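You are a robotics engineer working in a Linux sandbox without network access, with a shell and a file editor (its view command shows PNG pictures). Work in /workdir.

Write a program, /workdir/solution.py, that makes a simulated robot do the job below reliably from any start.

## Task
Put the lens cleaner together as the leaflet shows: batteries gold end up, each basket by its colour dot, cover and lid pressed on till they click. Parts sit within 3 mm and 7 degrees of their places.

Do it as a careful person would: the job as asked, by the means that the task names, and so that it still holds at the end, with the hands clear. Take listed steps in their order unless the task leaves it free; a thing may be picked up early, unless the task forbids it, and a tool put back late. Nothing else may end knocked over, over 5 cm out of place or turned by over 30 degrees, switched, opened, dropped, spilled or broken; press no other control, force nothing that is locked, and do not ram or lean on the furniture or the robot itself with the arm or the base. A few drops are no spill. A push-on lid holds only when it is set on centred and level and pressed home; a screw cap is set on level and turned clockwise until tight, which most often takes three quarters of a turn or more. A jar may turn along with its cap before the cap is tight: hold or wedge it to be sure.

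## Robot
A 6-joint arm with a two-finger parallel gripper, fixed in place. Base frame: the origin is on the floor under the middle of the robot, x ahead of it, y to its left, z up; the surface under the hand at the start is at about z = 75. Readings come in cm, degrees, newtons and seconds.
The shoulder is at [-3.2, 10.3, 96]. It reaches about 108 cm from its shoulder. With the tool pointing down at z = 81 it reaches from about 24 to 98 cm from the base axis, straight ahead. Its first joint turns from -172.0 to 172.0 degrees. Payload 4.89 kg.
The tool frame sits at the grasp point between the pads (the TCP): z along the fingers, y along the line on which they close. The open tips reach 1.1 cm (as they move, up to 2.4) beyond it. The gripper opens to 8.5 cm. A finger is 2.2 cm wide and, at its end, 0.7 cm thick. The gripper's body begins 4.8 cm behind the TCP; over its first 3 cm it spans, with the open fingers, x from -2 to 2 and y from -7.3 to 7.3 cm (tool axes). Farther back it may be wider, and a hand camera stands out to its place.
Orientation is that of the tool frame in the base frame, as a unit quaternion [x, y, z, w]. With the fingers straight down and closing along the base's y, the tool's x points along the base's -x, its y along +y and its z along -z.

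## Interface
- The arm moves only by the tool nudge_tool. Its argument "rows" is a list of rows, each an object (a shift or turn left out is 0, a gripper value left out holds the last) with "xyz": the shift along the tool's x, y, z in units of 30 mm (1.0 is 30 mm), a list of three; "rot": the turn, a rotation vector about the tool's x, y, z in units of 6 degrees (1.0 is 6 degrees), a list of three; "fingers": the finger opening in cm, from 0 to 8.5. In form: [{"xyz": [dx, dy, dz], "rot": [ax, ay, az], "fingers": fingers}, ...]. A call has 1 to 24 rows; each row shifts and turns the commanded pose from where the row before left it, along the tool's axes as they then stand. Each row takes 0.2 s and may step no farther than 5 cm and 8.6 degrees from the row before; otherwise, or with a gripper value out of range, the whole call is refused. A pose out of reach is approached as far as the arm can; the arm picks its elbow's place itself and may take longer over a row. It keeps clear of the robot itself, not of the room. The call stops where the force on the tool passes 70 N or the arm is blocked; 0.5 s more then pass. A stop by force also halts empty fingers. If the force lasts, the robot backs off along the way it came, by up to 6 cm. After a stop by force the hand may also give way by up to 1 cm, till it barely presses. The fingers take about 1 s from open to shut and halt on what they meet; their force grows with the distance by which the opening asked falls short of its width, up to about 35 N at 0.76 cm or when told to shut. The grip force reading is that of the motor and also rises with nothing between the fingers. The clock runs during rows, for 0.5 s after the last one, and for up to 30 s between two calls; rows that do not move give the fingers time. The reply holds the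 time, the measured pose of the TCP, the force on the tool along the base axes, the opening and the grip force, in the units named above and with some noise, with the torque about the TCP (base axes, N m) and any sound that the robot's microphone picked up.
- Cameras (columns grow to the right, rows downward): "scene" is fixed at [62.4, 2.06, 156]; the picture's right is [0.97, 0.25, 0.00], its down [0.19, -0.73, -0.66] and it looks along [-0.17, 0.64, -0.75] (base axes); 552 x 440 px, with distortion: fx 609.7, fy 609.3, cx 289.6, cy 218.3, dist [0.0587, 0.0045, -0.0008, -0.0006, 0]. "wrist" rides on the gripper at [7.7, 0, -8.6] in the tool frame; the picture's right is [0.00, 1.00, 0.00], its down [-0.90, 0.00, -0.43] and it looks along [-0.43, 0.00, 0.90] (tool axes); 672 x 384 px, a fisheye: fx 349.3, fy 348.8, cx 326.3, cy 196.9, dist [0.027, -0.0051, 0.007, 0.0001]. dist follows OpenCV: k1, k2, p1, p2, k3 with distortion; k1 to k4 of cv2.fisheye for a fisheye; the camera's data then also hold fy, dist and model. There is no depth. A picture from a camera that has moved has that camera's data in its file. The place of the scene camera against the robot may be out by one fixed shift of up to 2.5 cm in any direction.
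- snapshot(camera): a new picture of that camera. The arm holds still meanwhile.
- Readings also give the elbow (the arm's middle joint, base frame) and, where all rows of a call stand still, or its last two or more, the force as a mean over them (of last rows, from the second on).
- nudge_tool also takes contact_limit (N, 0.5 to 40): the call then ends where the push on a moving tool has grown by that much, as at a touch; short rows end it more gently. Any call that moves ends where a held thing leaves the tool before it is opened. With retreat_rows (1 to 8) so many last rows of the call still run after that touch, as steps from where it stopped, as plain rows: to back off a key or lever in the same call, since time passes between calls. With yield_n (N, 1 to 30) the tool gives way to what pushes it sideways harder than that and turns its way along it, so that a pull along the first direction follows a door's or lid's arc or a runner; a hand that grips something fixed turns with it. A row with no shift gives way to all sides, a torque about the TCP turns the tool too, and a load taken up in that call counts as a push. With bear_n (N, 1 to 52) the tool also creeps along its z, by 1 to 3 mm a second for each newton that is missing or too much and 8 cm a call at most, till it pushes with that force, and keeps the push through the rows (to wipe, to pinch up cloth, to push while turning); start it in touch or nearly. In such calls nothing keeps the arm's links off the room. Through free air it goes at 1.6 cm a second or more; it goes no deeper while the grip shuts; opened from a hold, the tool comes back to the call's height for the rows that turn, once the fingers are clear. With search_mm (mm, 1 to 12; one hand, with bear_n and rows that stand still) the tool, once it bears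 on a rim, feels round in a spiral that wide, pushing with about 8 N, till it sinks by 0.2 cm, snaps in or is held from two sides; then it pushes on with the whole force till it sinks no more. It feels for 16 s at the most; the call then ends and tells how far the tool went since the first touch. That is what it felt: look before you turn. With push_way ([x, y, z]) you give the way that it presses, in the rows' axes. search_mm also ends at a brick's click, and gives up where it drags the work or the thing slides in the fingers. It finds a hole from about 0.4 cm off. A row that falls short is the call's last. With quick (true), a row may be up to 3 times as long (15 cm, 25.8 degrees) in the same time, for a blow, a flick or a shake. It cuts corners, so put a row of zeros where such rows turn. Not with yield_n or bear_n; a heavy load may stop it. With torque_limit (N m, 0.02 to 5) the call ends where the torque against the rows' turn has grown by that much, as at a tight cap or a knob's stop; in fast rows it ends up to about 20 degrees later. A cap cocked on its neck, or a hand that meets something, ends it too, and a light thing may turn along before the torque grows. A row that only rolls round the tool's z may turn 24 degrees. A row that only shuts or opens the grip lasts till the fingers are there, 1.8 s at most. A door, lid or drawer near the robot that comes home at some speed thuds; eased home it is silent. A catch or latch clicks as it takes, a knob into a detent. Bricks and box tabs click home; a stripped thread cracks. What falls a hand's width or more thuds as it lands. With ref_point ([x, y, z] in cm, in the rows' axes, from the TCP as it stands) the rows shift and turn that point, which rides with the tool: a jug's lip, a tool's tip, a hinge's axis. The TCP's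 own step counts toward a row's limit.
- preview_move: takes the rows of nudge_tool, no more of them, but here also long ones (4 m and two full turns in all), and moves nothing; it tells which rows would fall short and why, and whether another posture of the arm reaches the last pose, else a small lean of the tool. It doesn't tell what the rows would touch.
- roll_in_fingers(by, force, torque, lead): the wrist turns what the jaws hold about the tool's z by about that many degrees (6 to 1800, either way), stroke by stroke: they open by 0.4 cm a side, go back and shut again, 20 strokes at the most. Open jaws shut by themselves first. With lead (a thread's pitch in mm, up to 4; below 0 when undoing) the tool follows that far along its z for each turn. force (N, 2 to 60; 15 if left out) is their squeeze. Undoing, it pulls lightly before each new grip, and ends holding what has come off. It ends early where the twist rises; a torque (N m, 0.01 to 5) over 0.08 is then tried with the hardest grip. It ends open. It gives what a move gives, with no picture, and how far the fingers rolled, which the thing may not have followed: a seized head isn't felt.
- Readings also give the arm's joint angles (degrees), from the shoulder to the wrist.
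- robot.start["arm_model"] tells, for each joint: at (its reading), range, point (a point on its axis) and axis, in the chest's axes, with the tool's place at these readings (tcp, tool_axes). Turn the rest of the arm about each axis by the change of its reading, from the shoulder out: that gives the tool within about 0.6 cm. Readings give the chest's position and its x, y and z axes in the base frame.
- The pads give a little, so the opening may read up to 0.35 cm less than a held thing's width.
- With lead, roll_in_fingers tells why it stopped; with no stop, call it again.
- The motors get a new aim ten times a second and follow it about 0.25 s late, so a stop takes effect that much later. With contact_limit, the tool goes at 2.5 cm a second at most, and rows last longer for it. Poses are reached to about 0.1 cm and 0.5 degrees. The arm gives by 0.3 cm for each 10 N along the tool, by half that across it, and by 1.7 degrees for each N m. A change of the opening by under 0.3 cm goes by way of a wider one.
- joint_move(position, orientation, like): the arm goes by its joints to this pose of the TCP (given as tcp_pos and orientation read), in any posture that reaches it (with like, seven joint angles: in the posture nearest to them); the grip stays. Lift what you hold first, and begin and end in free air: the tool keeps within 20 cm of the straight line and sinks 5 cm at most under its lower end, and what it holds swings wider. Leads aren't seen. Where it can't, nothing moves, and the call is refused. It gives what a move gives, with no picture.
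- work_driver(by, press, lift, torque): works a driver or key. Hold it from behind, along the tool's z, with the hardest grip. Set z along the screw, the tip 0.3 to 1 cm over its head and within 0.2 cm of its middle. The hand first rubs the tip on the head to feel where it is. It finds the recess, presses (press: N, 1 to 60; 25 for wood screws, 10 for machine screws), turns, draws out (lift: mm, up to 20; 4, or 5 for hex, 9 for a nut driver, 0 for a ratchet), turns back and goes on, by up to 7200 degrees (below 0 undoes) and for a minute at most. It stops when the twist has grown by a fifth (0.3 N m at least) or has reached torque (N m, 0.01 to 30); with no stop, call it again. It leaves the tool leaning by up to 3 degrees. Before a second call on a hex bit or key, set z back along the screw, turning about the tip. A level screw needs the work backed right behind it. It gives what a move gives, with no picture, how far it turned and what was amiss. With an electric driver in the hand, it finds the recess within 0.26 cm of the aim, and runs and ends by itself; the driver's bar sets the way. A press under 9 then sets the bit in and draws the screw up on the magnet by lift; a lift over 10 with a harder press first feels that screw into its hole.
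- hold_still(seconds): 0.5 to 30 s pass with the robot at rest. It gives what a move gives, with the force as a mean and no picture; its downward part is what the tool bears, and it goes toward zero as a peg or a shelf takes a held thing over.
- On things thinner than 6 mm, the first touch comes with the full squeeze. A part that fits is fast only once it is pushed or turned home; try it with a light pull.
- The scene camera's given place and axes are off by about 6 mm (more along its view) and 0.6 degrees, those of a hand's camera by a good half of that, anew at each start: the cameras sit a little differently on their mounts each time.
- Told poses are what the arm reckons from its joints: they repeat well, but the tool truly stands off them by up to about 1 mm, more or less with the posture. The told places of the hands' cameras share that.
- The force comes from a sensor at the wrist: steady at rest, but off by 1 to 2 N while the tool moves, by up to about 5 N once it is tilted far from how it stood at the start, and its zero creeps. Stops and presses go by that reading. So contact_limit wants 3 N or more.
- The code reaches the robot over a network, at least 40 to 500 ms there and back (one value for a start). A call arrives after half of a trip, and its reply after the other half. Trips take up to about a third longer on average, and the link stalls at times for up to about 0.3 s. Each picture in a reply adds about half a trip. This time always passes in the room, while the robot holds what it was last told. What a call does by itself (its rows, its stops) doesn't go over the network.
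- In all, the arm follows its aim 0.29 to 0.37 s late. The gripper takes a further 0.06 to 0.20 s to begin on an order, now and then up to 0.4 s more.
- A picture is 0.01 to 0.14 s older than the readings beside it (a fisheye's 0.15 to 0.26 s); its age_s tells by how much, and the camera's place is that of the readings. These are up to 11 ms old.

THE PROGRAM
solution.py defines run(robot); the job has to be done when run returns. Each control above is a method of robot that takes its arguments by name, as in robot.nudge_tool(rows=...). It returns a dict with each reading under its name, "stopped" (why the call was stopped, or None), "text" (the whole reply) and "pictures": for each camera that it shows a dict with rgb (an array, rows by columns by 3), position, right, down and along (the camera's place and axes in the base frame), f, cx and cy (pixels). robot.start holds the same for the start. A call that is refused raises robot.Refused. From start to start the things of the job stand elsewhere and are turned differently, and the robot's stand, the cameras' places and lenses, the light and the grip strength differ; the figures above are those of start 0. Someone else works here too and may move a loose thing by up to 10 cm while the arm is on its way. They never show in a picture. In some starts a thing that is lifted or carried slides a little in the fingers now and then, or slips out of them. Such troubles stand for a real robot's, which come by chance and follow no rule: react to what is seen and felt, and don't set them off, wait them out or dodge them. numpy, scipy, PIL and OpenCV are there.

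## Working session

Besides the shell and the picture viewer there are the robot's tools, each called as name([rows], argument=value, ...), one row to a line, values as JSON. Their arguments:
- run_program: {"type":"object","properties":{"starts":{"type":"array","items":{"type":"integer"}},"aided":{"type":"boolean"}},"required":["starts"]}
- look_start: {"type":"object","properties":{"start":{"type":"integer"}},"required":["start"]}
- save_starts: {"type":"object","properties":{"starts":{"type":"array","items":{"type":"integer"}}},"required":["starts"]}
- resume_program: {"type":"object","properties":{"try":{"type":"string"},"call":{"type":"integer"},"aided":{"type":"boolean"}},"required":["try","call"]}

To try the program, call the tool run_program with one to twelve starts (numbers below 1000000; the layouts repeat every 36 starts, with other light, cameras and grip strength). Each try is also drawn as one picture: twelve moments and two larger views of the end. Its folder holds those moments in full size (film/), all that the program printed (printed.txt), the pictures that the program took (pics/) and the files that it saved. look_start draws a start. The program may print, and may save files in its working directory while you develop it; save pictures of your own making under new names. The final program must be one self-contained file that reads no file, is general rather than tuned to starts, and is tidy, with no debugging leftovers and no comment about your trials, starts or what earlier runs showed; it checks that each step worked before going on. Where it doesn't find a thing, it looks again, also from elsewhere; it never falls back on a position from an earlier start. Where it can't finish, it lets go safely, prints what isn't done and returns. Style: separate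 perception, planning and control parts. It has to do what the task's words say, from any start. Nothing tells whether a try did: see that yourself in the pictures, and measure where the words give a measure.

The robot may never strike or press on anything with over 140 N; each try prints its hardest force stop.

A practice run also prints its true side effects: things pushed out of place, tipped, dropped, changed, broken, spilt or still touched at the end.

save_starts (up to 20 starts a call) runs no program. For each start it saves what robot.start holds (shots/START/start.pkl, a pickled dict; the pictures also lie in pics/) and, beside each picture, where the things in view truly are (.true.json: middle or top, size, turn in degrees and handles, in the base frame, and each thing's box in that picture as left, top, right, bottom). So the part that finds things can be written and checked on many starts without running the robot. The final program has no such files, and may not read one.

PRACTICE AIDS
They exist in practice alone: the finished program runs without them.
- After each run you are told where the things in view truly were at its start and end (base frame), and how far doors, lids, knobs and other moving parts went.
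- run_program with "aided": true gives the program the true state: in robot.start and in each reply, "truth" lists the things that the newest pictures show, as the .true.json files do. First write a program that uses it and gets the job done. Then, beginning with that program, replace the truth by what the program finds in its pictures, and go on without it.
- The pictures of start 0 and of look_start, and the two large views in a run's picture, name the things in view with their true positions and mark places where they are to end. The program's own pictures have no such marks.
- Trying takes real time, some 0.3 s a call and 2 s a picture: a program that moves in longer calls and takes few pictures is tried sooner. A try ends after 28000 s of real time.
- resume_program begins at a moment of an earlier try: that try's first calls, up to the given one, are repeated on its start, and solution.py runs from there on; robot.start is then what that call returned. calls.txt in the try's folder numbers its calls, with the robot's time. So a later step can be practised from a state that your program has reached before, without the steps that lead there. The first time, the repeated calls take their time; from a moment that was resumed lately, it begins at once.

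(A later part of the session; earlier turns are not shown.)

```bash
cd /workdir && cat src/21_fit.py src/23_ground.py src/30_body.py
```

```text
# =============================================================================
# Perception: fitting shapes to the edges in pictures
# =============================================================================

COARSE, NEAR, FINE = (12, 7, 4, 2.5), (7, 4, 2.5), (3, 2.5)   # search lengths in pixels, pass by pass
EDGE_NOISE = 0.8                                               # pixels


@dataclass
class Matches:
    """For each sample of a model's edges, the picture's edges that lie near it."""
    points: np.ndarray
    gains: np.ndarray       # pixels across the edge for each cm that the point moves
    offsets: np.ndarray     # pixels from the sample to each candidate edge
    strengths: np.ndarray   # 0 to 1 for each candidate edge

    def jacobian(self, origin):
        return np.hstack([self.gains, np.radians(np.cross(self.points - origin, self.gains))])

    @property
    def hits(self):
        return (self.strengths * np.exp(-0.5 * np.square(self.offsets / 0.9))).max(axis=1)

    @staticmethod
    def joined(several):
        return Matches(*(np.vstack([getattr(one, name) for one in several])
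                         for name in ("points", "gains", "offsets", "strengths")))


def visible_edges(view, thing, screens):
    """Places and tangents of the edge samples that a view should show, and which form the outline."""
    shape = thing.shape
    eye = apply(inverse(thing.pose), view.eye)
    points, tangents, cap, side = (shape.edges[:, column:column + 3] for column in (0, 3, 6, 9))
    side_height, hollow_index, raised, wall = shape.edges[:, 12:].T
    sight = unit(eye - points)
    cap_facing, side_facing = (cap * sight).sum(axis=1), (side * sight).sum(axis=1)
    pixels_per_cm = view.focal[0] / norm(eye)
    outline = (side_height > 0) & (cap_facing * side_facing < 0)
    crease = (np.minimum(side_facing * side_height, cap_facing * 2 * shape.body.half[:2].min()) * pixels_per_cm > 3)
    shown = np.where(side_height > 0, outline | crease, (cap_facing > 0.35) & (wall * pixels_per_cm > 3.3))
    for index, (hollow, _) in enumerate(shape.hollows):
        floor = hollow_index == index
        at_mouth = points[floor] + sight[floor] * (2 * hollow.half[2] / np.abs(sight[floor, 2:]).clip(1e-3))
        at_mouth[:, 2] = hollow.middle[2]
        shown[floor] &= hollow.distance(at_mouth) < -min(3 / pixels_per_cm, 0.9 * hollow.half[2])
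    groups = [(points[shown], tangents[shown], (outline & (raised == 0))[shown])]
    for solid, contour in zip(shape.solids, shape.contours):
        toward, rays = (solid.middle - eye)[:2], (contour - eye)[:, :2]
        if solid.distance(np.r_[eye[:2], solid.middle[2]]) > 0.5:
            bearings = np.arctan2(rays @ [-toward[1], toward[0]], rays @ toward)
            count = max(1, round(2 * solid.half[2] / shape.spacing * norm(toward) / norm(eye)))
            heights = solid.bottom + 2 * solid.half[2] * (np.arange(count) + 0.5) / count
            groups += [(contour[extreme] + np.outer(heights, Z), np.tile(Z, (count, 1)),
                        np.full(count, solid is shape.body)) for extreme in (bearings.argmin(), bearings.argmax())]
    local, tangents, outline = map(np.concatenate, zip(*groups))
    points = apply(thing.pose, local)
    clear = view.inside(view.project(points), 4) & ~view.hidden(points, view.hand + screens)
    for solid in shape.solids[1:]:
        clear &= (np.abs(solid.distance(local)) < 0.02) | ~view.hidden(points, [(thing.pose, solid)])
    return points[clear], tangents[clear] @ thing.pose[:3, :3].T, outline[clear]


def match_edges(view, points, tangents, reach, favour=None):
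    """Looks across each sample for the picture's four best edges within reach."""
    if not len(points):
        return Matches(*(np.zeros((0, columns)) for columns in (3, 3, 4, 4)))
    probes = view.project(points + 0.01 * np.vstack([np.zeros(3), np.eye(3)])[:, None])
    pixels, derivative = probes[0], (probes[1:] - probes[0]) / 0.01
    along = unit(np.einsum("kni,nk->ni", derivative, tangents))
    across = along[:, ::-1] * [1, -1]
    steps = np.arange(-reach - 1.5, reach + 1.6, 0.5)
    lines = pixels[:, None] + steps[:, None] * across[:, None]
    profile = sum(interpolate(view.light, lines + side * along[:, None]) for side in (-0.7, 0.7)) / 2
    slope = norm(profile[:, 4:] + profile[:, 3:-1] - profile[:, 1:-3] - profile[:, :-4]) / 3
    before, here, after = slope[:, :-2], slope[:, 1:-1], slope[:, 2:]
    contrast = here / (profile[:, 3:-3].mean(axis=2) + 0.01) ** 0.7
    strengths = ((here >= before) & (here > after)) * contrast ** 2 / (contrast ** 2 + 0.04 ** 2)
    offsets = steps[3:-3] + (0.25 * (before - after) / (before - 2 * here + after).clip(max=-1e-9)).clip(-0.3, 0.3)
    if favour:
        strengths = strengths * favour(lines[:, 3:-3], across)
    best = np.argsort(-strengths, axis=1)[:, :4]
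    return Matches(points, np.einsum("kni,ni->nk", derivative, across),
                   np.take_along_axis(offsets, best, 1), np.take_along_axis(strengths, best, 1))


def match_thing(view, thing, screens, reach):
    """Matches a thing's edges; a wide search favours outlines with its colour on the inner side only."""
    points, tangents, outline = visible_edges(view, thing, screens)

    def favour(lines, across):
        own = view.mask(thing.shape.colour, sure=False)
        away = lines[:, lines.shape[1] // 2] - view.project(apply(thing.pose, thing.shape.body.middle))
        outward = 2.5 * (across * np.sign((away * across).sum(axis=1, keepdims=True)))[:, None]
        border = lookup(own, lines - outward) & ~lookup(own, lines + outward)
        return np.where(outline[:, None], np.where(border, 1.0, 0.3), 0.5)

    return match_edges(view, points, tangents, reach, favour if reach > 3.5 else None)


def solve_matches(matches, jacobian, reach, slack, drift):
    """The step that lays the samples on edges, held to a prior that lies at -drift with spread slack."""
    step = np.zeros(jacobian.shape[1])
    stiffness = np.diag(np.asarray(slack, float) ** -2) if np.ndim(slack) == 1 else np.linalg.inv(slack @ slack.T)
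    for spread in np.geomspace(max(0.6 * reach, 1.0), max(0.2 * reach, 0.6), 6):
        misses = matches.offsets - (jacobian @ step)[:, None]
        shares = matches.strengths ** 2 * np.exp(-0.5 * np.square(misses / spread))
        shares /= shares.sum(axis=1, keepdims=True) + 0.12
        trust = 1 / max(spread, EDGE_NOISE) ** 2
        normal = trust * (jacobian.T * shares.sum(axis=1)) @ jacobian + stiffness
        step += np.linalg.solve(normal, trust * jacobian.T @ (shares * misses).sum(axis=1) - stiffness @ (drift + step))
    return step


def fit(views, thing, screens, slack, passes=COARSE, prior=None):
    """The thing moved so that its edges lie on those of the pictures."""
    prior = thing.pose if prior is None else prior
    for reach in passes:
        matches = Matches.joined([match_thing(view, thing, screens, reach) for view in views])
        step = solve_matches(matches, matches.jacobian(thing.position), reach, slack, step_between(prior, thing.pose))
        thing = Thing(thing.shape, stepped(thing.pose, step))
    return thing


@dataclass
class Evidence:
    """How well pictures bear out a thing at a pose."""
    edges: float     # share of its edge samples that lie on an edge
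    colour: float    # share of its surface that may have the right colour
    vivid: float     # share that surely has it
    samples: int

    @property
    def score(self):
        return self.edges * min(1.0, self.colour + 0.15) * self.samples / (self.samples + 4)

    @property
    def weight(self):
        """Grows with each edge found and falls with each one missed: compares poses with unlike edges."""
        return (self.edges - 0.33 - 0.5 * (1 - self.colour)) * self.samples

    @property
    def credit(self):
        """The score, less what it is worth where the thing could be anywhere."""
        return self.score * min(1.0, self.samples / 100) * min(1.0, self.vivid + 0.5)


def evidence(views, thing, screens):
    hits = np.concatenate([match_thing(view, thing, screens, 2).hits for view in views])
    local, normals, colours = thing.shape.paint
    points, normals = apply(thing.pose, local), normals @ thing.pose[:3, :3].T
    seen, right = 1.5, np.full(2, 1.2)
    screens = screens + boxes_of([thing])[1:]
    for view in views:
        pixels = view.project(points)
        facing = (normals * unit(view.eye - points)).sum(axis=1)
        weights = facing * (facing > 0.25) * view.inside(pixels) * ~view.hidden(points, view.hand + screens)
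        seen += weights.sum()
        for colour in set(colours):
            right += [weights @ ((colours == colour) & lookup(view.mask(colour, sure), pixels))
                      for sure in (False, True)]
    return Evidence(hits.sum() / max(len(hits), 1), *(right / seen), len(hits))


def slot_contrast(views, basket, screens):
    """Above zero where a basket's slots are at the end that its pose puts them."""
    ripple = {SLOTS_Z: [], -SLOTS_Z: []}
    for view, height in itertools.product(views, ripple):
        local, normals = basket.shape.body.ring(height, 0.07)
        points = apply(basket.pose, local)
        pixels = view.project(points)
        shown = (normals @ basket.pose[:3, :3].T * unit(view.eye - points)).sum(axis=1) > 0.45
        shown &= view.inside(pixels) & ~view.hidden(points, view.hand + screens, 0.3)
        shade = np.log(interpolate(view.rgb, pixels[None])[0].max(axis=1).clip(0) + 0.05)
        ripple[height] += list(np.abs(shade - ndimage.uniform_filter1d(shade, 7, mode="wrap"))[shown])
    if min(map(len, ripple.values())) < 12:
        return 0.0
    return float(np.log((np.mean(ripple[SLOTS_Z]) + 1e-3) / (np.mean(ripple[-SLOTS_Z]) + 1e-3)))


def seek_fingers(mount, views):
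    """Shifts the mount to where the fingers' light strips are found in pictures with one opening."""
    view = views[0]
    shade = np.log(np.mean([one.rgb.mean(axis=2) for one in views], axis=0) + 0.05)
    points, tangents = finger_strips(view.opening)
    middles = np.repeat(points.reshape(2, -1, 3).mean(axis=1), len(points) // 2, axis=0)
    inward = 0.07 * unit((middles - points) * (1 - tangents))
    shift = np.zeros(3)
    for count, step, blur in ((12, 0.09, 2.0), (5, 0.03, 0.8)):
        grid = np.arange(-count, count + 1) * step
        shifts = shift + np.array(list(itertools.product(grid, grid, 2 * grid)))
        image = cv2.GaussianBlur(shade, (0, 0), blur)
        moved = (shifts - mount.correction[:3, 3]) @ view.told[:3, :3].T
        light, dark = (lookup(image, view.project(apply(view.tool, points + side * inward) - moved[:, None]))
                       for side in (1, -1))
        shift = shifts[(light - dark).clip(-0.3, 0.3).sum(axis=1).argmax()]
    mount.correction[:3, 3] = shift


def calibrate(mount, views, things):
    """Corrects the mount so that the fingers, and things seen from several places, fit every picture."""
    for reach in FINE + FINE:
        several, blocks = [], []
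        for view in views:
            points, tangents = finger_strips(view.opening)
            found = [match_edges(view, apply(view.tool, points), tangents @ view.tool[:3, :3].T, reach)]
            found += [match_thing(view, thing, boxes_of(set(things) - {thing}), reach) for thing in things]
            for index, matches in enumerate(found):
                block = np.zeros((len(matches.points), 6 * len(found)))
                block[:, :6] = -matches.jacobian(view.eye) @ np.kron(np.eye(2), view.told[:3, :3])
                if index:
                    block[:, 6 * index:6 * index + 6] = matches.jacobian(things[index - 1].position)
                several.append(matches)
                blocks.append(block)
        slack = np.r_[[1.0] * 3, [0.5 if things else 0.1] * 3, np.tile([1, 1, 1, 5, 5, 5], len(things))]
        drift = np.r_[step_between(np.eye(4), mount.correction), np.zeros(6 * len(things))]
        steps = solve_matches(Matches.joined(several), np.vstack(blocks), reach, slack, drift).reshape(-1, 6)
        mount.correction = stepped(mount.correction, steps[0])
        for thing, step in zip(things, steps[1:]):
            thing.pose = stepped(thing.pose, step)


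class Ground:
    """A map of the table: where things have shown its top to be, and how high the things stand that are no part of the job."""
    RADIUS = 60   # the cells are 1 cm wide
    LOW, TALL = 9.0, 27.0
    LEAFLET_SLOPE = 2.0

    def __init__(self, views, centre, known, earlier=None):
        self.corner = np.asarray(centre[:2]) - self.RADIUS
        across = np.arange(2 * self.RADIUS)
        self.cells = np.stack(np.meshgrid(self.corner[0] + across, self.corner[1] + across, TABLE_Z, indexing="ij"), -1)[:, :, 0]
        foreign = {view: ~view.silhouette(view.hand + boxes_of(known), 0.4) for view in views}
        pale = {view: cv2.morphologyEx((view.pale & foreign[view]).astype(np.uint8), cv2.MORPH_CLOSE, disc(21)) for view in views}
        gaps = np.min([thing.distance(self.cells) for thing in known], axis=0)
        self.table = convex_hull((gaps < 1.5) | (earlier.read(earlier.table, self.cells) if earlier else False))

        outward = unit(np.r_[centre[:2], 0])
        self.sideways = np.cross(Z, outward)
        self.span = np.percentile(self.cells[self.table] @ self.sideways, (0, 100))
        covered = (self.share(pale, foreign) > 0.55) & (gaps > 1.5)
        for patch in patches(covered, 1):   # what reaches in front of the work is the floor
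            covered[patch] = (self.cells[patch] @ outward).min() > (self.cells[gaps < 1.5] @ outward).min()
        self.heights = self.leaflet_heights(covered, outward)
        pale_above = self.share(pale, foreign, range(11, 20, 2), self.heights > 0)
        for patch in patches(ndimage.binary_opening(covered & (self.heights == 0), np.ones((2, 2))), 5):
            tall = np.ptp(self.cells[patch], axis=0).max() > 11 or np.sum(pale_above[patch] > 0.6) > 3
            self.heights[patch] = self.TALL if tall else self.LOW
        solid = self.heights[..., None] > np.arange(self.TALL + 12)
        self.gaps = np.where(solid, 0.5 - ndimage.distance_transform_edt(solid), ndimage.distance_transform_edt(~solid) - 0.5)

    def share(self, masks, usable, heights=(0,), backdrop=None):
        """For each cell, the share of its sightings at these heights that the masks mark; none count against a backdrop."""
        seen, marked = np.zeros((2, *self.cells.shape[:2]))
        for view, height in itertools.product(masks, heights):
            points = self.cells + height * Z
            pixels = view.project(points)
            shown = view.inside(pixels) & lookup(usable[view], pixels)
            if backdrop is not None:
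                shown &= ~self.read(backdrop, points + (points - view.eye) * height / (view.eye[2] - TABLE_Z - height))
            seen += shown
            marked += shown * lookup(masks[view], pixels)
        return marked / seen.clip(len(heights))

    def leaflet_heights(self, covered, outward):
        """A ramp over each wide covered patch, rising away from the robot."""
        heights = np.zeros(covered.shape)
        for patch in patches(ndimage.binary_opening(ndimage.binary_fill_holes(covered), disc(13)), 350):
            sheet = ndimage.binary_dilation(convex_hull(patch), np.ones((3, 3)), 8, covered)
            depth = sum(self.read(sheet, self.cells - back * outward) for back in range(15))
            heights = np.maximum(heights, self.LEAFLET_SLOPE * sheet * depth)
        return heights.clip(max=self.TALL)

    def read(self, grid, points):
        return lookup(grid, (points[..., :2] - self.corner)[..., ::-1])

    def beside(self, points):
        """How far points are to the left or right of the work, where the room has not been looked at."""
        return np.abs(points @ self.sideways - self.span.mean()) - np.ptp(self.span) / 2

    def distance(self, points):
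        return ndimage.map_coordinates(self.gaps, np.moveaxis(points - self.cells[0, 0], -1, 0), order=1, mode="nearest")


def disc(width):
    return cv2.getStructuringElement(cv2.MORPH_ELLIPSE, (width, width))


def patches(mask, smallest):
    labels, count = ndimage.label(mask, np.ones((3, 3)))
    return [labels == label for label in range(1, count + 1) if (labels == label).sum() >= smallest]


def convex_hull(mask):
    corners = cv2.convexHull(np.argwhere(mask)[:, ::-1].astype(np.int32))
    return cv2.fillConvexPoly(np.zeros(mask.shape, np.uint8), corners, 1) > 0


# =============================================================================
# Planning: the arm's body
# =============================================================================

@dataclass
class Postures:
    """How the arm stands for each of several tool poses."""
    stretch: np.ndarray   # how much farther the arm could reach
    roll: np.ndarray      # angle of the last joint
    swing: np.ndarray     # 1 with the wrist square, 0 where its axes line up
    links: np.ndarray     # middles of spheres that fill the wrist and the forearm


class Kinematics:
    """The arm in the posture that it starts in: elbow up, wrist down."""
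    LINK_RADIUS = 4.8

    def __init__(self, start):
        model, chest = start["arm_model"], pose(np.transpose(start["chest axes"]), start["chest position"])
        points, axes = apply(chest, model["point"]), np.array(model["axis"]) @ chest[:3, :3].T
        to_tool = apply(chest, model["tcp"]) - points[5]
        self.base = points[0]
        self.upper_arm, self.forearm = norm(np.cross([points[3] - points[1], points[4] - points[3]], axes[1]))
        self.offset, self.wrist, self.hand = (points[5] - self.base) @ axes[1], abs(to_tool @ axes[5]), to_tool @ axes[6]
        self.roll_limit = model["range"][6][1]

    def postures(self, tools):
        sideways, along = tools[:, :3, 0], tools[:, :3, 2]
        last = tools[:, :3, 3] - self.hand * along - self.base
        bearing = np.arctan2(last[:, 1], last[:, 0]) - np.arcsin((self.offset / norm(last[:, :2])).clip(max=1))
        normal = np.outer(np.cos(bearing), Y) - np.outer(np.sin(bearing), X)
        forward = unit(np.cross(along, normal))
        middle = last - self.wrist * forward
        first = middle - self.offset * normal
        span = norm(first)
        bend = ((span ** 2 + self.forearm ** 2 - self.upper_arm ** 2) / (2 * span * self.forearm)).clip(-1, 1)[:, None]
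        to_elbow = np.sqrt(1 - bend ** 2) * np.cross(unit(first), normal) - bend * unit(first)
        links = [last, last - 2.5 * along, middle, middle - 2.5 * forward, (middle + last) / 2, (first + middle) / 2]
        links += [first + length * to_elbow for length in (0, 6, 12, 18, 24)]
        roll = np.arctan2((np.cross(sideways, forward) * along).sum(axis=1), -(sideways * forward).sum(axis=1))
        return Postures(self.upper_arm + self.forearm - span, np.degrees(roll), norm(np.cross(along, normal)),
                        self.base + np.stack(links, axis=1))

    def outward(self, position):
        return unit((position - self.base) * [1, 1, 0])

    def tool_at(self, position, along=-Z, roll=0.0):
        """The tool pose with this place, direction of the fingers and angle of the last joint."""
        tool = pose(turn_onto(-Z, along) @ turn(Y * 180), position)
        return tool @ pose(turn(Z * (roll - self.postures(tool[None]).roll[0])))

    def between(self, start, end, spacing):
        """Poses on the way between two, with the last joint turning the way that its range allows."""
        rolls = self.postures(np.array([start, end])).roll
        step = end - start
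        count = int(max(norm(step[:3, 3]) / spacing, (abs(rolls[1] - rolls[0]) + angle(start[:3, 2], end[:3, 2])) / 6)) + 1
        return [self.tool_at((start + share * step)[:3, 3], (start + share * step)[:3, 2], np.interp(share, (0, 1), rolls))
                for share in np.arange(1, count + 1) / count]


CAMERA = np.array([7.7, 0, -8.6])
# Spheres (x, y, z, radius) that fill the gripper's body and the camera, in the tool frame.
HAND_SPHERES = np.array([(0, y, -6.8, 2.1) for y in (-2, 0, 2)] + [(0, 0, z, 4.1) for z in (-11, -14, -17, -20)]
                        + [(8.2, y, -10.0, 2.4) for y in (-1, 1)] + [(5, 0, -11.5, 2.3), (-4, 0, -9.5, 2.2)])


@lru_cache(maxsize=None)
def finger_points(*openings):
    """Points all over the fingers at these openings, in the tool frame."""
    points = []
    for box in itertools.chain(*map(finger_boxes, openings)):
        spacing = 0.75 if box.top > 0 else 1.3
        points += [box.middle + offset for offset in itertools.product(
            *(np.linspace(-half, half, int(2 * half / spacing) + 2) for half in box.half))]
    return np.array(points)


def carried(tools, points):
    """Points of the tool frame at each of several tool poses."""
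    return points @ tools[:, :3, :3].transpose(0, 2, 1) + tools[:, None, :3, 3]
```

```bash
cd /workdir && cat src/31_plan.py src/40_arm.py
```

```text
# =============================================================================
# Planning: grasps, transfers and routes
# =============================================================================

HOVER = 4.5           # how far back from a grasp the hand looks at the part
TRAVEL_HEIGHTS = (3.0, 4.5, 6.0, 7.5, 10.5, 17.5, 29.5)   # over the table; a load goes as low as it can
SAFE_HEIGHT = 30.0    # over the table, for the tool where the heights of things are not known
ELBOW_ROOM = 32.0     # how far to the side of the work the arm may go
TAKING = [(2.0, 0.0), (1.2, 0.5), (0.7, 2.0)]   # how much wider than a part the fingers may open, with the cost
LETTING_GO = [(0.9, 0.0)]
ON_A_SIDE = [turn(axis * tip) for axis in (X, Y) for tip in (-90, 90)]


@dataclass
class Grasp:
    tool: np.ndarray   # the tool's pose in the part's frame
    width: float
    cost: float = 0.0


@dataclass
class Reach:
    """One end of a transfer: the poses of tool and part, and how wide the fingers open there."""
    cost: float = np.inf
    tool: np.ndarray = None
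    part: np.ndarray = None
    opening: float = None


@dataclass
class Transfer:
    """Taking a part to a seat, or, with no seat, to a place from which it is better taken anew."""
    cost: float = np.inf
    part: Thing = None
    grasp: Grasp = None
    pick: Reach = None
    put: Reach = None
    seat: Seat = None


def cheapest(options):
    return min(options, key=lambda option: option.cost)


def shortfall(value, enough, least):
    """A cost that is 0 from enough up, 1 at least, and endless below that."""
    return np.where(value < least, np.inf, np.square(((enough - value) / (enough - least)).clip(0)))


def slanted(*slants):
    """Orientations of the tool that point down but for these slants about the closing axis, either way."""
    return [(abs(slant), turn(Y * (180 - slant))) for slant in sorted({*slants, *np.negative(slants)})]


def grasps_from(body, face):
    """Grasps of a body from the side that this rotation of its frame calls up."""
    half = np.abs(face.T) @ body.half
    on_a_line = body.is_round and abs(face[2, 1]) < 0.5
    if on_a_line:   # the inset is how far the tips reach past the middle of the grip
        styles = itertools.product(slanted(0, 8, 16, 25, 35, 45, 55, 65, 78, 90), (0.7, 0.3, -0.1), [0])
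    else:
        styles = [*itertools.product(slanted(0, 8, 16, 25, 35, 45, 55, 65), [0.7], [0]),
                  *itertools.product(slanted(0), [0.7], (-0.8, 0.8))]
    for ((slant, rotation), inset, aside), depth in itertools.product(styles, (0.45, 0.95, 1.3, 1.8, 2.4, 3.0)):
        grip = Z * (half[2] - depth + np.abs(rotation[2]) @ (1.1, 0, inset))
        on_pad = (np.outer(np.arange(-half[2], half[2], 0.02), Z) - grip) @ rotation
        touching = 0.02 * np.sum((np.abs(on_pad[:, 0]) < 1.1) & (on_pad[:, 2] < inset)) + 0.3 * (not on_a_line)
        cost = 5 * shortfall(touching, 1.55, 0.6) + slant / 150 + 0.5 * (0.7 - inset) + 0.1 * depth + 4 * abs(aside)
        if cost < np.inf and depth < 2 * half[2] + 0.3:
            tcp = grip + aside * half[0] * X + rotation[:, 2] * (inset - tip_reach(2 * half[1]))
            yield Grasp(pose(face, body.middle) @ pose(rotation, tcp), round(2 * half[1], 2), cost)


@lru_cache(maxsize=None)
def grasps(shape):
    """All ways to take a shape, the surest first."""
    if shape.is_round:
        faces = [turn(X * tip) for tip in ((0, 180) if shape is BATTERY else (0, 90, 180))]
    else:
        faces = [face @ turn(Z * spin) for face in [np.eye(3), turn(X * 180)] + ON_A_SIDE for spin in (0, 90)]
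    return sorted((grasp for face in faces for grasp in grasps_from(shape.body, face)), key=lambda grasp: grasp.cost)


def alike(shape, frame):
    """The poses in which a shape looks just as it does in this one."""
    spins = (0, 180)
    if shape.is_round:
        spins = np.arange(0, 360, 15) + (heading(frame[2]) if abs(frame[2, 2]) < 0.997 else 0)
    return frame @ np.array([pose(turn(Z * spin)) for spin in spins])


def backed_off(tool, distance):
    return tool @ pose(position=-distance * Z)


def close_together(first, second):
    step = step_between(first, second)
    return norm(step[:3]) < 1.2 and norm(step[3:]) < 18


def turned_alike(tools, other):
    """Which of several poses are turned to within about 20 degrees of another."""
    return (tools[:, :3, :3] * other[:3, :3]).sum(axis=(1, 2)) > 2.88


def spheres_of(held):
    """The spheres of the hand, with the points of what it holds."""
    if held is None:
        return HAND_SPHERES
    return np.vstack([HAND_SPHERES, np.pad(apply(held.pose, held.shape.hull), ((0, 0), (0, 1)))])


class Planner:
    REGRASP_COST = 3.5   # of putting a part down and taking it again
    LYING_COST = 12.0    # of having to stand it up after that
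    HIGHEST_COST = 150.0

    def __init__(self, kinematics, scene):
        self.kinematics, self.scene = kinematics, scene
        self.failed = []   # tool poses at which taking a part went wrong

    def gaps(self, points, radii, ignore):
        """For each row of spheres, the least gap to the table and to the known things."""
        gaps = points[..., 2] - TABLE_Z - radii
        low = gaps < 8
        near, spare, least = points[low], np.broadcast_to(radii, gaps.shape)[low], gaps[low]
        for thing in self.scene.things:
            close = norm(near - thing.position) < norm(thing.shape.body.half) + spare + 2
            if thing is not ignore and close.any():
                least[close] = np.minimum(least[close], thing.distance(near[close]) - spare[close])
        gaps[low] = least
        return gaps.min(axis=1)

    def clutter_cost(self, points, radii):
        ground = self.scene.ground
        if ground is None:
            return 0.0
        room = np.minimum(ground.distance(points) - radii, (ELBOW_ROOM - ground.beside(points) - radii) / 3)
        return np.square((3 - room.min(axis=1)).clip(0))

    def body_cost(self, tools, ignore=None, held=None):
        """The cost of nearing the end of the arm's reach, or of bringing arm, hand or load near anything."""
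        postures, spheres = self.kinematics.postures(tools), spheres_of(held)
        points = np.hstack([carried(tools, spheres[:, :3]), postures.links])
        radii = np.r_[spheres[:, 3], np.full(postures.links.shape[1], self.kinematics.LINK_RADIUS)]
        return (2 * shortfall(postures.stretch, 2.5, 0.5) + shortfall(postures.swing, 0.7, 0.4)
                + shortfall(self.kinematics.roll_limit - np.abs(postures.roll), 25, 6)
                + 2 * shortfall(self.gaps(points, radii, ignore), 1.5, 0.2) + self.clutter_cost(points, radii))

    def finger_cost(self, tools, openings, ignore=None):
        points = carried(tools, finger_points(*np.round(openings, 1)))
        return 2.5 * shortfall(self.gaps(points, 0.0, ignore), 0.5, 0.1) + self.clutter_cost(points, -1.0)

    def reach(self, places, grasp, ignore, margins, limit=np.inf, extra=0.0):
        """The best of several places of a part for the hand to be at with this grasp, if one costs under limit."""
        tools = places @ grasp.tool
        costs = (extra + 3 * (1 + tools[:, 2, 2]) + shortfall(-np.abs(tools[:, 2, 1]), 0, -0.6)
                 + shortfall(-tools[:, 2, 2], 0.5, 0.3) + 0.8 * np.square(self.kinematics.postures(tools).roll / 120))
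        backed = backed_off(tools, HOVER)
        for at in (tools, backed, pose(position=6 * Z) @ tools):
            costs[costs < limit] += self.body_cost(at[costs < limit], ignore)
        best = Reach()
        for margin, risk in margins:
            opening, totals = min(grasp.width + margin, FULL_OPENING), costs + risk
            for at, openings in ((tools, (grasp.width, opening)), ((tools + backed) / 2, (opening,))):
                totals[totals < limit] += self.finger_cost(at[totals < limit], openings, ignore)
            if (totals < limit).any():
                limit, index = totals.min(), totals.argmin()
                best = Reach(limit, tools[index], places[index], opening)
        return best

    def reach_seat(self, seat, grasp, ignore=None, limit=np.inf, like=None):
        """The best way to bring a part to its seat, or a little above where it may drop in; a tie goes to like."""
        best = Reach()
        for drop in np.arange(0, seat.drop + 0.01, 0.3):
            places = alike(seat.shape, shifted(self.scene.seat_pose(seat), drop * Z))
            change = 0.0 if like is None else 1.0 * ~turned_alike(places @ grasp.tool, like)
            option = self.reach(places, grasp, ignore, LETTING_GO, min(limit, best.cost) - drop, change)
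            best = cheapest([best, replace(option, cost=option.cost + drop)])
        return best

    def over_seat(self, seat, put, height):
        """The tool pose of a way to put a part, with the part this high over its seat."""
        return shifted(put.tool, (self.scene.seat_pose(seat)[2, 3] + height - put.part[2, 3]) * Z)

    def doubt(self, part, tools):
        """The cost of grasps like those that went wrong, and of seeing a round part only end on."""
        sight = unit(carried(backed_off(tools, HOVER), CAMERA[None])[:, 0] - part.position)
        costs = 3.0 * part.shape.is_round * (np.abs(sight @ part.pose[:3, 2]) > 0.98)
        for failed in self.failed:
            costs += 3.0 * (turned_alike(tools, failed) & (norm(tools[:, :3, 3] - failed[:3, 3]) < 2))
        return costs

    def transfer(self, part, put_with, seat=None, limit=np.inf):
        """The cheapest grasp for taking a part and putting it down as put_with(grasp, limit) finds best."""
        best, places = Transfer(), alike(part.shape, part.pose)
        for grasp in itertools.takewhile(lambda grasp: grasp.cost < limit, grasps(part.shape)):
            pick = self.reach(places, grasp, part, TAKING, limit - grasp.cost, self.doubt(part, places @ grasp.tool))
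            put = put_with(grasp, limit=limit - grasp.cost - pick.cost) if pick.cost < np.inf else Reach()
            if put.cost < np.inf:
                limit = grasp.cost + pick.cost + put.cost
                best = Transfer(limit, part, grasp, pick, put, seat)
        return best

    def free_spots(self, shape, near, ignore=None):
        """Up to four flat places for a part on the table or a board, with room round them and in easy reach."""
        ground, boards = self.scene.ground, self.scene.boards
        heights = support(ground.cells, boards)
        flat = sum(ndimage.distance_transform_edt(ground.table & level) for level in (heights > TABLE_Z, heights == TABLE_Z))
        places = ground.cells + (heights - TABLE_Z)[..., None] * Z
        room = np.min([box.distance(apply(inverse(thing.pose), places)) for thing in self.scene.things
                       for box in thing.shape.solids[thing in boards:] if thing is not ignore]
                      + [0.6 * ground.distance(places + 6 * Z)], axis=0)
        size = norm(shape.body.half)
        costs = (4 * shortfall(room - size, 9, 1) + 2 * shortfall(flat - size, 3, 0.8) + norm(places - near) / 60
                 + np.square((np.abs(norm((places - self.kinematics.base)[..., :2]) - 68) / 14).clip(1))
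                 + 3 * shortfall(ndimage.distance_transform_edt(ground.table), 10, 3))
        spots = []
        while len(spots) < 4 and costs.min() < np.inf:
            spots.append(places.reshape(-1, 3)[costs.argmin()])
            costs[norm(places - spots[-1]) < 7] = np.inf
        return spots

    def rests(self, shape, faces, spots):
        """Poses of a shape at these spots, on one of these faces and any way round, and the cost of taking each anew."""
        poses = np.reshape([pose(turn(Z * spin) @ face, spot - (shape.hull @ face[2]).min() * Z)
                            for face in faces for spot in spots for spin in range(0, 360, 30)], (-1, 4, 4))
        from_top = np.reshape([self.kinematics.tool_at(rest[:3, 3] + Z, -rest[:3, 2] - 1.1 * Z) for rest in poses], (-1, 4, 4))
        costs = self.body_cost(from_top) + self.body_cost(backed_off(from_top, HOVER))
        return poses, costs.clip(max=10) + 0.3 * np.abs(poses[:, 2, :3]) @ shape.body.half

    def reach_table(self, shape, grasp, near):
        """The best way to put a held part on a free spot: upright if that can be done."""
        spots, options = self.free_spots(shape, near), []
        for faces, extra in (([np.eye(3)], 0), (ON_A_SIDE, self.LYING_COST), ([turn(X * 180)], 2 * self.LYING_COST)):
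            places, costs = self.rests(shape, faces, spots)
            options.append(self.reach(places, grasp, None, LETTING_GO, extra=costs + extra))
        return cheapest(options)

    def reach_top(self, seat):
        """The best way to set the finger tips on a part that is on its seat."""
        body, places = seat.shape.body, alike(seat.shape, self.scene.seat_pose(seat))
        opening = 1.5 * (body.half_x > 1)
        options = []
        for (_, rotation), spin in itertools.product(slanted(0, 12, 24), range(0, 180, 30)):
            edge = tip_reach(opening) * Z - 1.1 * np.sign(round(rotation[2, 0], 6)) * X
            tool = pose(turn(Z * spin)) @ pose(rotation, body.top * Z - rotation @ edge)
            options.append(self.reach(places, Grasp(tool, opening), self.scene.housing, [(0.0, 0.0)]))
        return cheapest(options)

    def next_transfer(self, seats):
        """The best transfer toward filling one of these seats; it has no part if there is none."""
        pairs = [(part, seat) for seat in seats for part in self.scene.loose if part.shape is seat.shape]
        best = Transfer(self.HIGHEST_COST)
        for part, seat in pairs:
            best = cheapest([best, self.transfer(part, partial(self.reach_seat, seat, ignore=part), seat, best.cost)])
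        for part, seat in dict(pairs).items():
            if best.cost > self.REGRASP_COST:
                best = cheapest([best, self.by_way_of_table(part, seat, best.cost)])
        return best

    def by_way_of_table(self, part, seat, limit):
        """The best transfer of a part to a free spot, with the cost of going on from there added."""
        seating = 20.0
        for grasp in itertools.takewhile(lambda grasp: grasp.cost < seating, grasps(part.shape)):
            seating = min(seating, grasp.cost + self.reach_seat(seat, grasp, part, seating - grasp.cost).cost)
        best, spots = Transfer(), self.free_spots(part.shape, part.position, part)
        for faces, extra in (([np.eye(3)], 0), (ON_A_SIDE, self.LYING_COST)):
            onward = seating + self.REGRASP_COST + extra
            places, costs = self.rests(part.shape, faces, spots)
            put_with = partial(self.reach, places, ignore=part, margins=LETTING_GO, extra=costs)
            option = self.transfer(part, put_with, None, min(limit, best.cost) - onward)
            best = cheapest([best, replace(option, cost=option.cost + onward)])
        return best

    def above(self, tool, height):
        """The tool pose raised to a height over the table, and drawn in as far as the arm's reach demands."""
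        tool = shifted(tool, max(0, TABLE_Z + height - tool[2, 3]) * Z)
        while self.kinematics.postures(tool[None]).stretch[0] < 0.8:
            tool = shifted(tool, -0.5 * self.kinematics.outward(tool[:3, 3]))
        return tool

    def polar(self, outward, swing, radius, height):
        """The upright tool pose at a radius from the arm's base, swung round from a direction."""
        return self.kinematics.tool_at(self.kinematics.base * [1, 1, 0] + radius * turn(Z * swing) @ outward + (TABLE_Z + height) * Z)

    def swung(self, tool, swing):
        return self.polar(self.kinematics.outward(tool[:3, 3]), swing, 40, 35)

    def survey_rounds(self, variation):
        """Poses to look at the work from: six over it, then six more round it. Each variation lies a little aside."""
        nearer, sideways = 2.5 * (1 - np.cos(2.4 * variation)), 6 * np.sin(2.4 * variation)
        for stations in ([(20, -24), (20, -5), (20, 14), (0, 14), (0, -5), (0, -24)],
                         [(-8, -32), (14, -34), (10, -16, 20), (10, 4, 20), (12, 30), (-8, 4)]):
            middle = np.r_[self.scene.centre - self.kinematics.base[:2], 0]
            yield [self.station(unit(middle), np.degrees((aside + sideways) / norm(middle)),
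                                np.clip(norm(middle) - inward, 40, 82) - nearer, *height) for inward, aside, *height in stations]

    def station(self, outward, swing, radius, height=SAFE_HEIGHT):
        """A pose to look from: at this place, or higher and nearer if the hand has no room there."""
        if self.scene.ground is None:
            return self.polar(outward, swing, radius, SAFE_HEIGHT)
        tools = np.array([self.polar(outward, swing, radius - back, height + back) for back in range(0, 18, 2)])
        costs = self.body_cost(tools, held=self.scene.held) + self.finger_cost(tools, (FULL_OPENING,))
        return tools[np.argmin(costs + np.arange(len(tools)))]

    def route(self, start, end, openings, held=None):
        """Tool poses from start to end, up and over what stands between; None if no way is clear."""
        hand = np.vstack([spheres_of(held), np.pad(finger_points(round(min(openings), 1)), ((0, 0), (0, 1)))])

        def raised(tool, height, inward):
            lowest = (apply(tool, hand[:, :3])[:, 2] - hand[:, 3]).min()
            return shifted(tool, max(0, TABLE_Z + height - lowest) * Z - inward * self.kinematics.outward(tool[:3, 3]))

        best_cost, best = np.inf, None
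        detours = itertools.product(TRAVEL_HEIGHTS[0 if held else 3:], (0, 4, 15), (0, 4, 15))
        for height, first, last in [(0, 0, 0)] * bool(norm(end[:3, 3] - start[:3, 3]) < 3) + list(detours):
            cost = 0.08 * (height + first + last)
            if cost < best_cost:
                stops = [start, raised(start, height, min(first, 4)), raised(start, height, first),
                         raised(end, height, last), raised(end, height, min(last, 4)), end]
                tools = np.array([tool for here, there in zip(stops, stops[1:]) if np.abs(there - here).max() > 1e-6
                                  for tool in self.kinematics.between(here, there, 2.5 if held else 4)] or [end])
                costs = self.body_cost(tools, held=held) + self.finger_cost(tools, openings)
                cost += 0.5 * costs[:-1].sum()
                if cost < best_cost:
                    best_cost, best = cost, list(tools)
        return best


# =============================================================================
# Control: the arm
# =============================================================================

class Setback(Exception):
    """A step did not go as planned."""


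class Arm:
    """Moves the tool to poses in the base frame."""
    ROW_SHIFT, ROW_TURN, MOST_ROWS = 3.0, 6.0, 24
    GIVE = 0.03   # cm for each newton along the tool

    def __init__(self, robot):
        self.robot, self.reading = robot, robot.start
        self.aim = self.tool   # the commanded pose, from which the next row goes on
        self.sounds = ""

    @property
    def tool(self):
        return pose(Rotation.from_quat(self.reading["orientation"]).as_matrix(), self.reading["tcp_pos"])

    @property
    def opening(self):
        return float(np.clip(self.reading["gripper_width"], 0, FULL_OPENING))

    def nudge(self, rows, **options):
        """Runs rows; False if they were cut short."""
        for first in range(0, len(rows), self.MOST_ROWS):
            try:
                self.reading = self.robot.nudge_tool(rows=rows[first:first + self.MOST_ROWS], **options)
            except self.robot.Refused as refusal:
                self.aim = self.tool
                raise Setback(f"a move was refused: {refusal}") from refusal
            self.sounds += str(self.reading.get("heard", ""))
            trace("nudge", None, None, {k: v for k, v in self.reading.items() if k not in ("truth", "pictures")}, options, self.aim, len(rows))
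            if self.reading["stopped"]:
                self.aim = self.tool
                return False
        return True

    def rows_to(self, target, stride):
        step = step_between(self.aim, target)
        count = int(max(norm(step[:3]) / stride, norm(step[3:]) / 8)) + 1
        rows = []
        for _ in range(count):
            shift, rotation = step.reshape(2, 3) @ self.aim[:3, :3] / count
            rows.append({"xyz": (shift / self.ROW_SHIFT).tolist(), "rot": (rotation / self.ROW_TURN).tolist()})
            self.aim = stepped(self.aim, step / count)
        return rows

    def follow(self, tools, fingers=None, stride=4.5, **options):
        """Goes through these poses and comes to rest; False if it did not get there."""
        rows = [row for tool in tools for row in self.rows_to(tool, stride)] + [{}, {}]
        if fingers is not None and abs(fingers - self.opening) > 0.3:
            rows[min(2, len(rows) - 3)]["fingers"] = float(fingers)
            rows += [{}] * (9 - len(rows))
        finished = self.nudge(rows, **options)
        off = step_between(self.aim, self.tool)
        self.aim = stepped(self.aim, off if norm(off[:3]) > 0.22 else off / 2)   # small misses are half friction
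        return finished and norm(off[:3]) < 1.5

    def shift(self, by, **options):
        return self.follow([shifted(self.aim, by)], **options)

    def set_fingers(self, opening):
        self.nudge([{"fingers": float(np.clip(opening, 0, FULL_OPENING))}, {}, {}])

    def press_down(self, force, **options):
        """Pushes straight down with a force, then eases off without moving."""
        self.nudge([{}] * 7, bear_n=force, push_way=(-self.aim[2, :3]).tolist(), **options)
        self.aim = shifted(self.tool, -self.GIVE * max(self.reading["force"][2], 0) * Z)
        self.follow([self.tool], stride=0.3)
```

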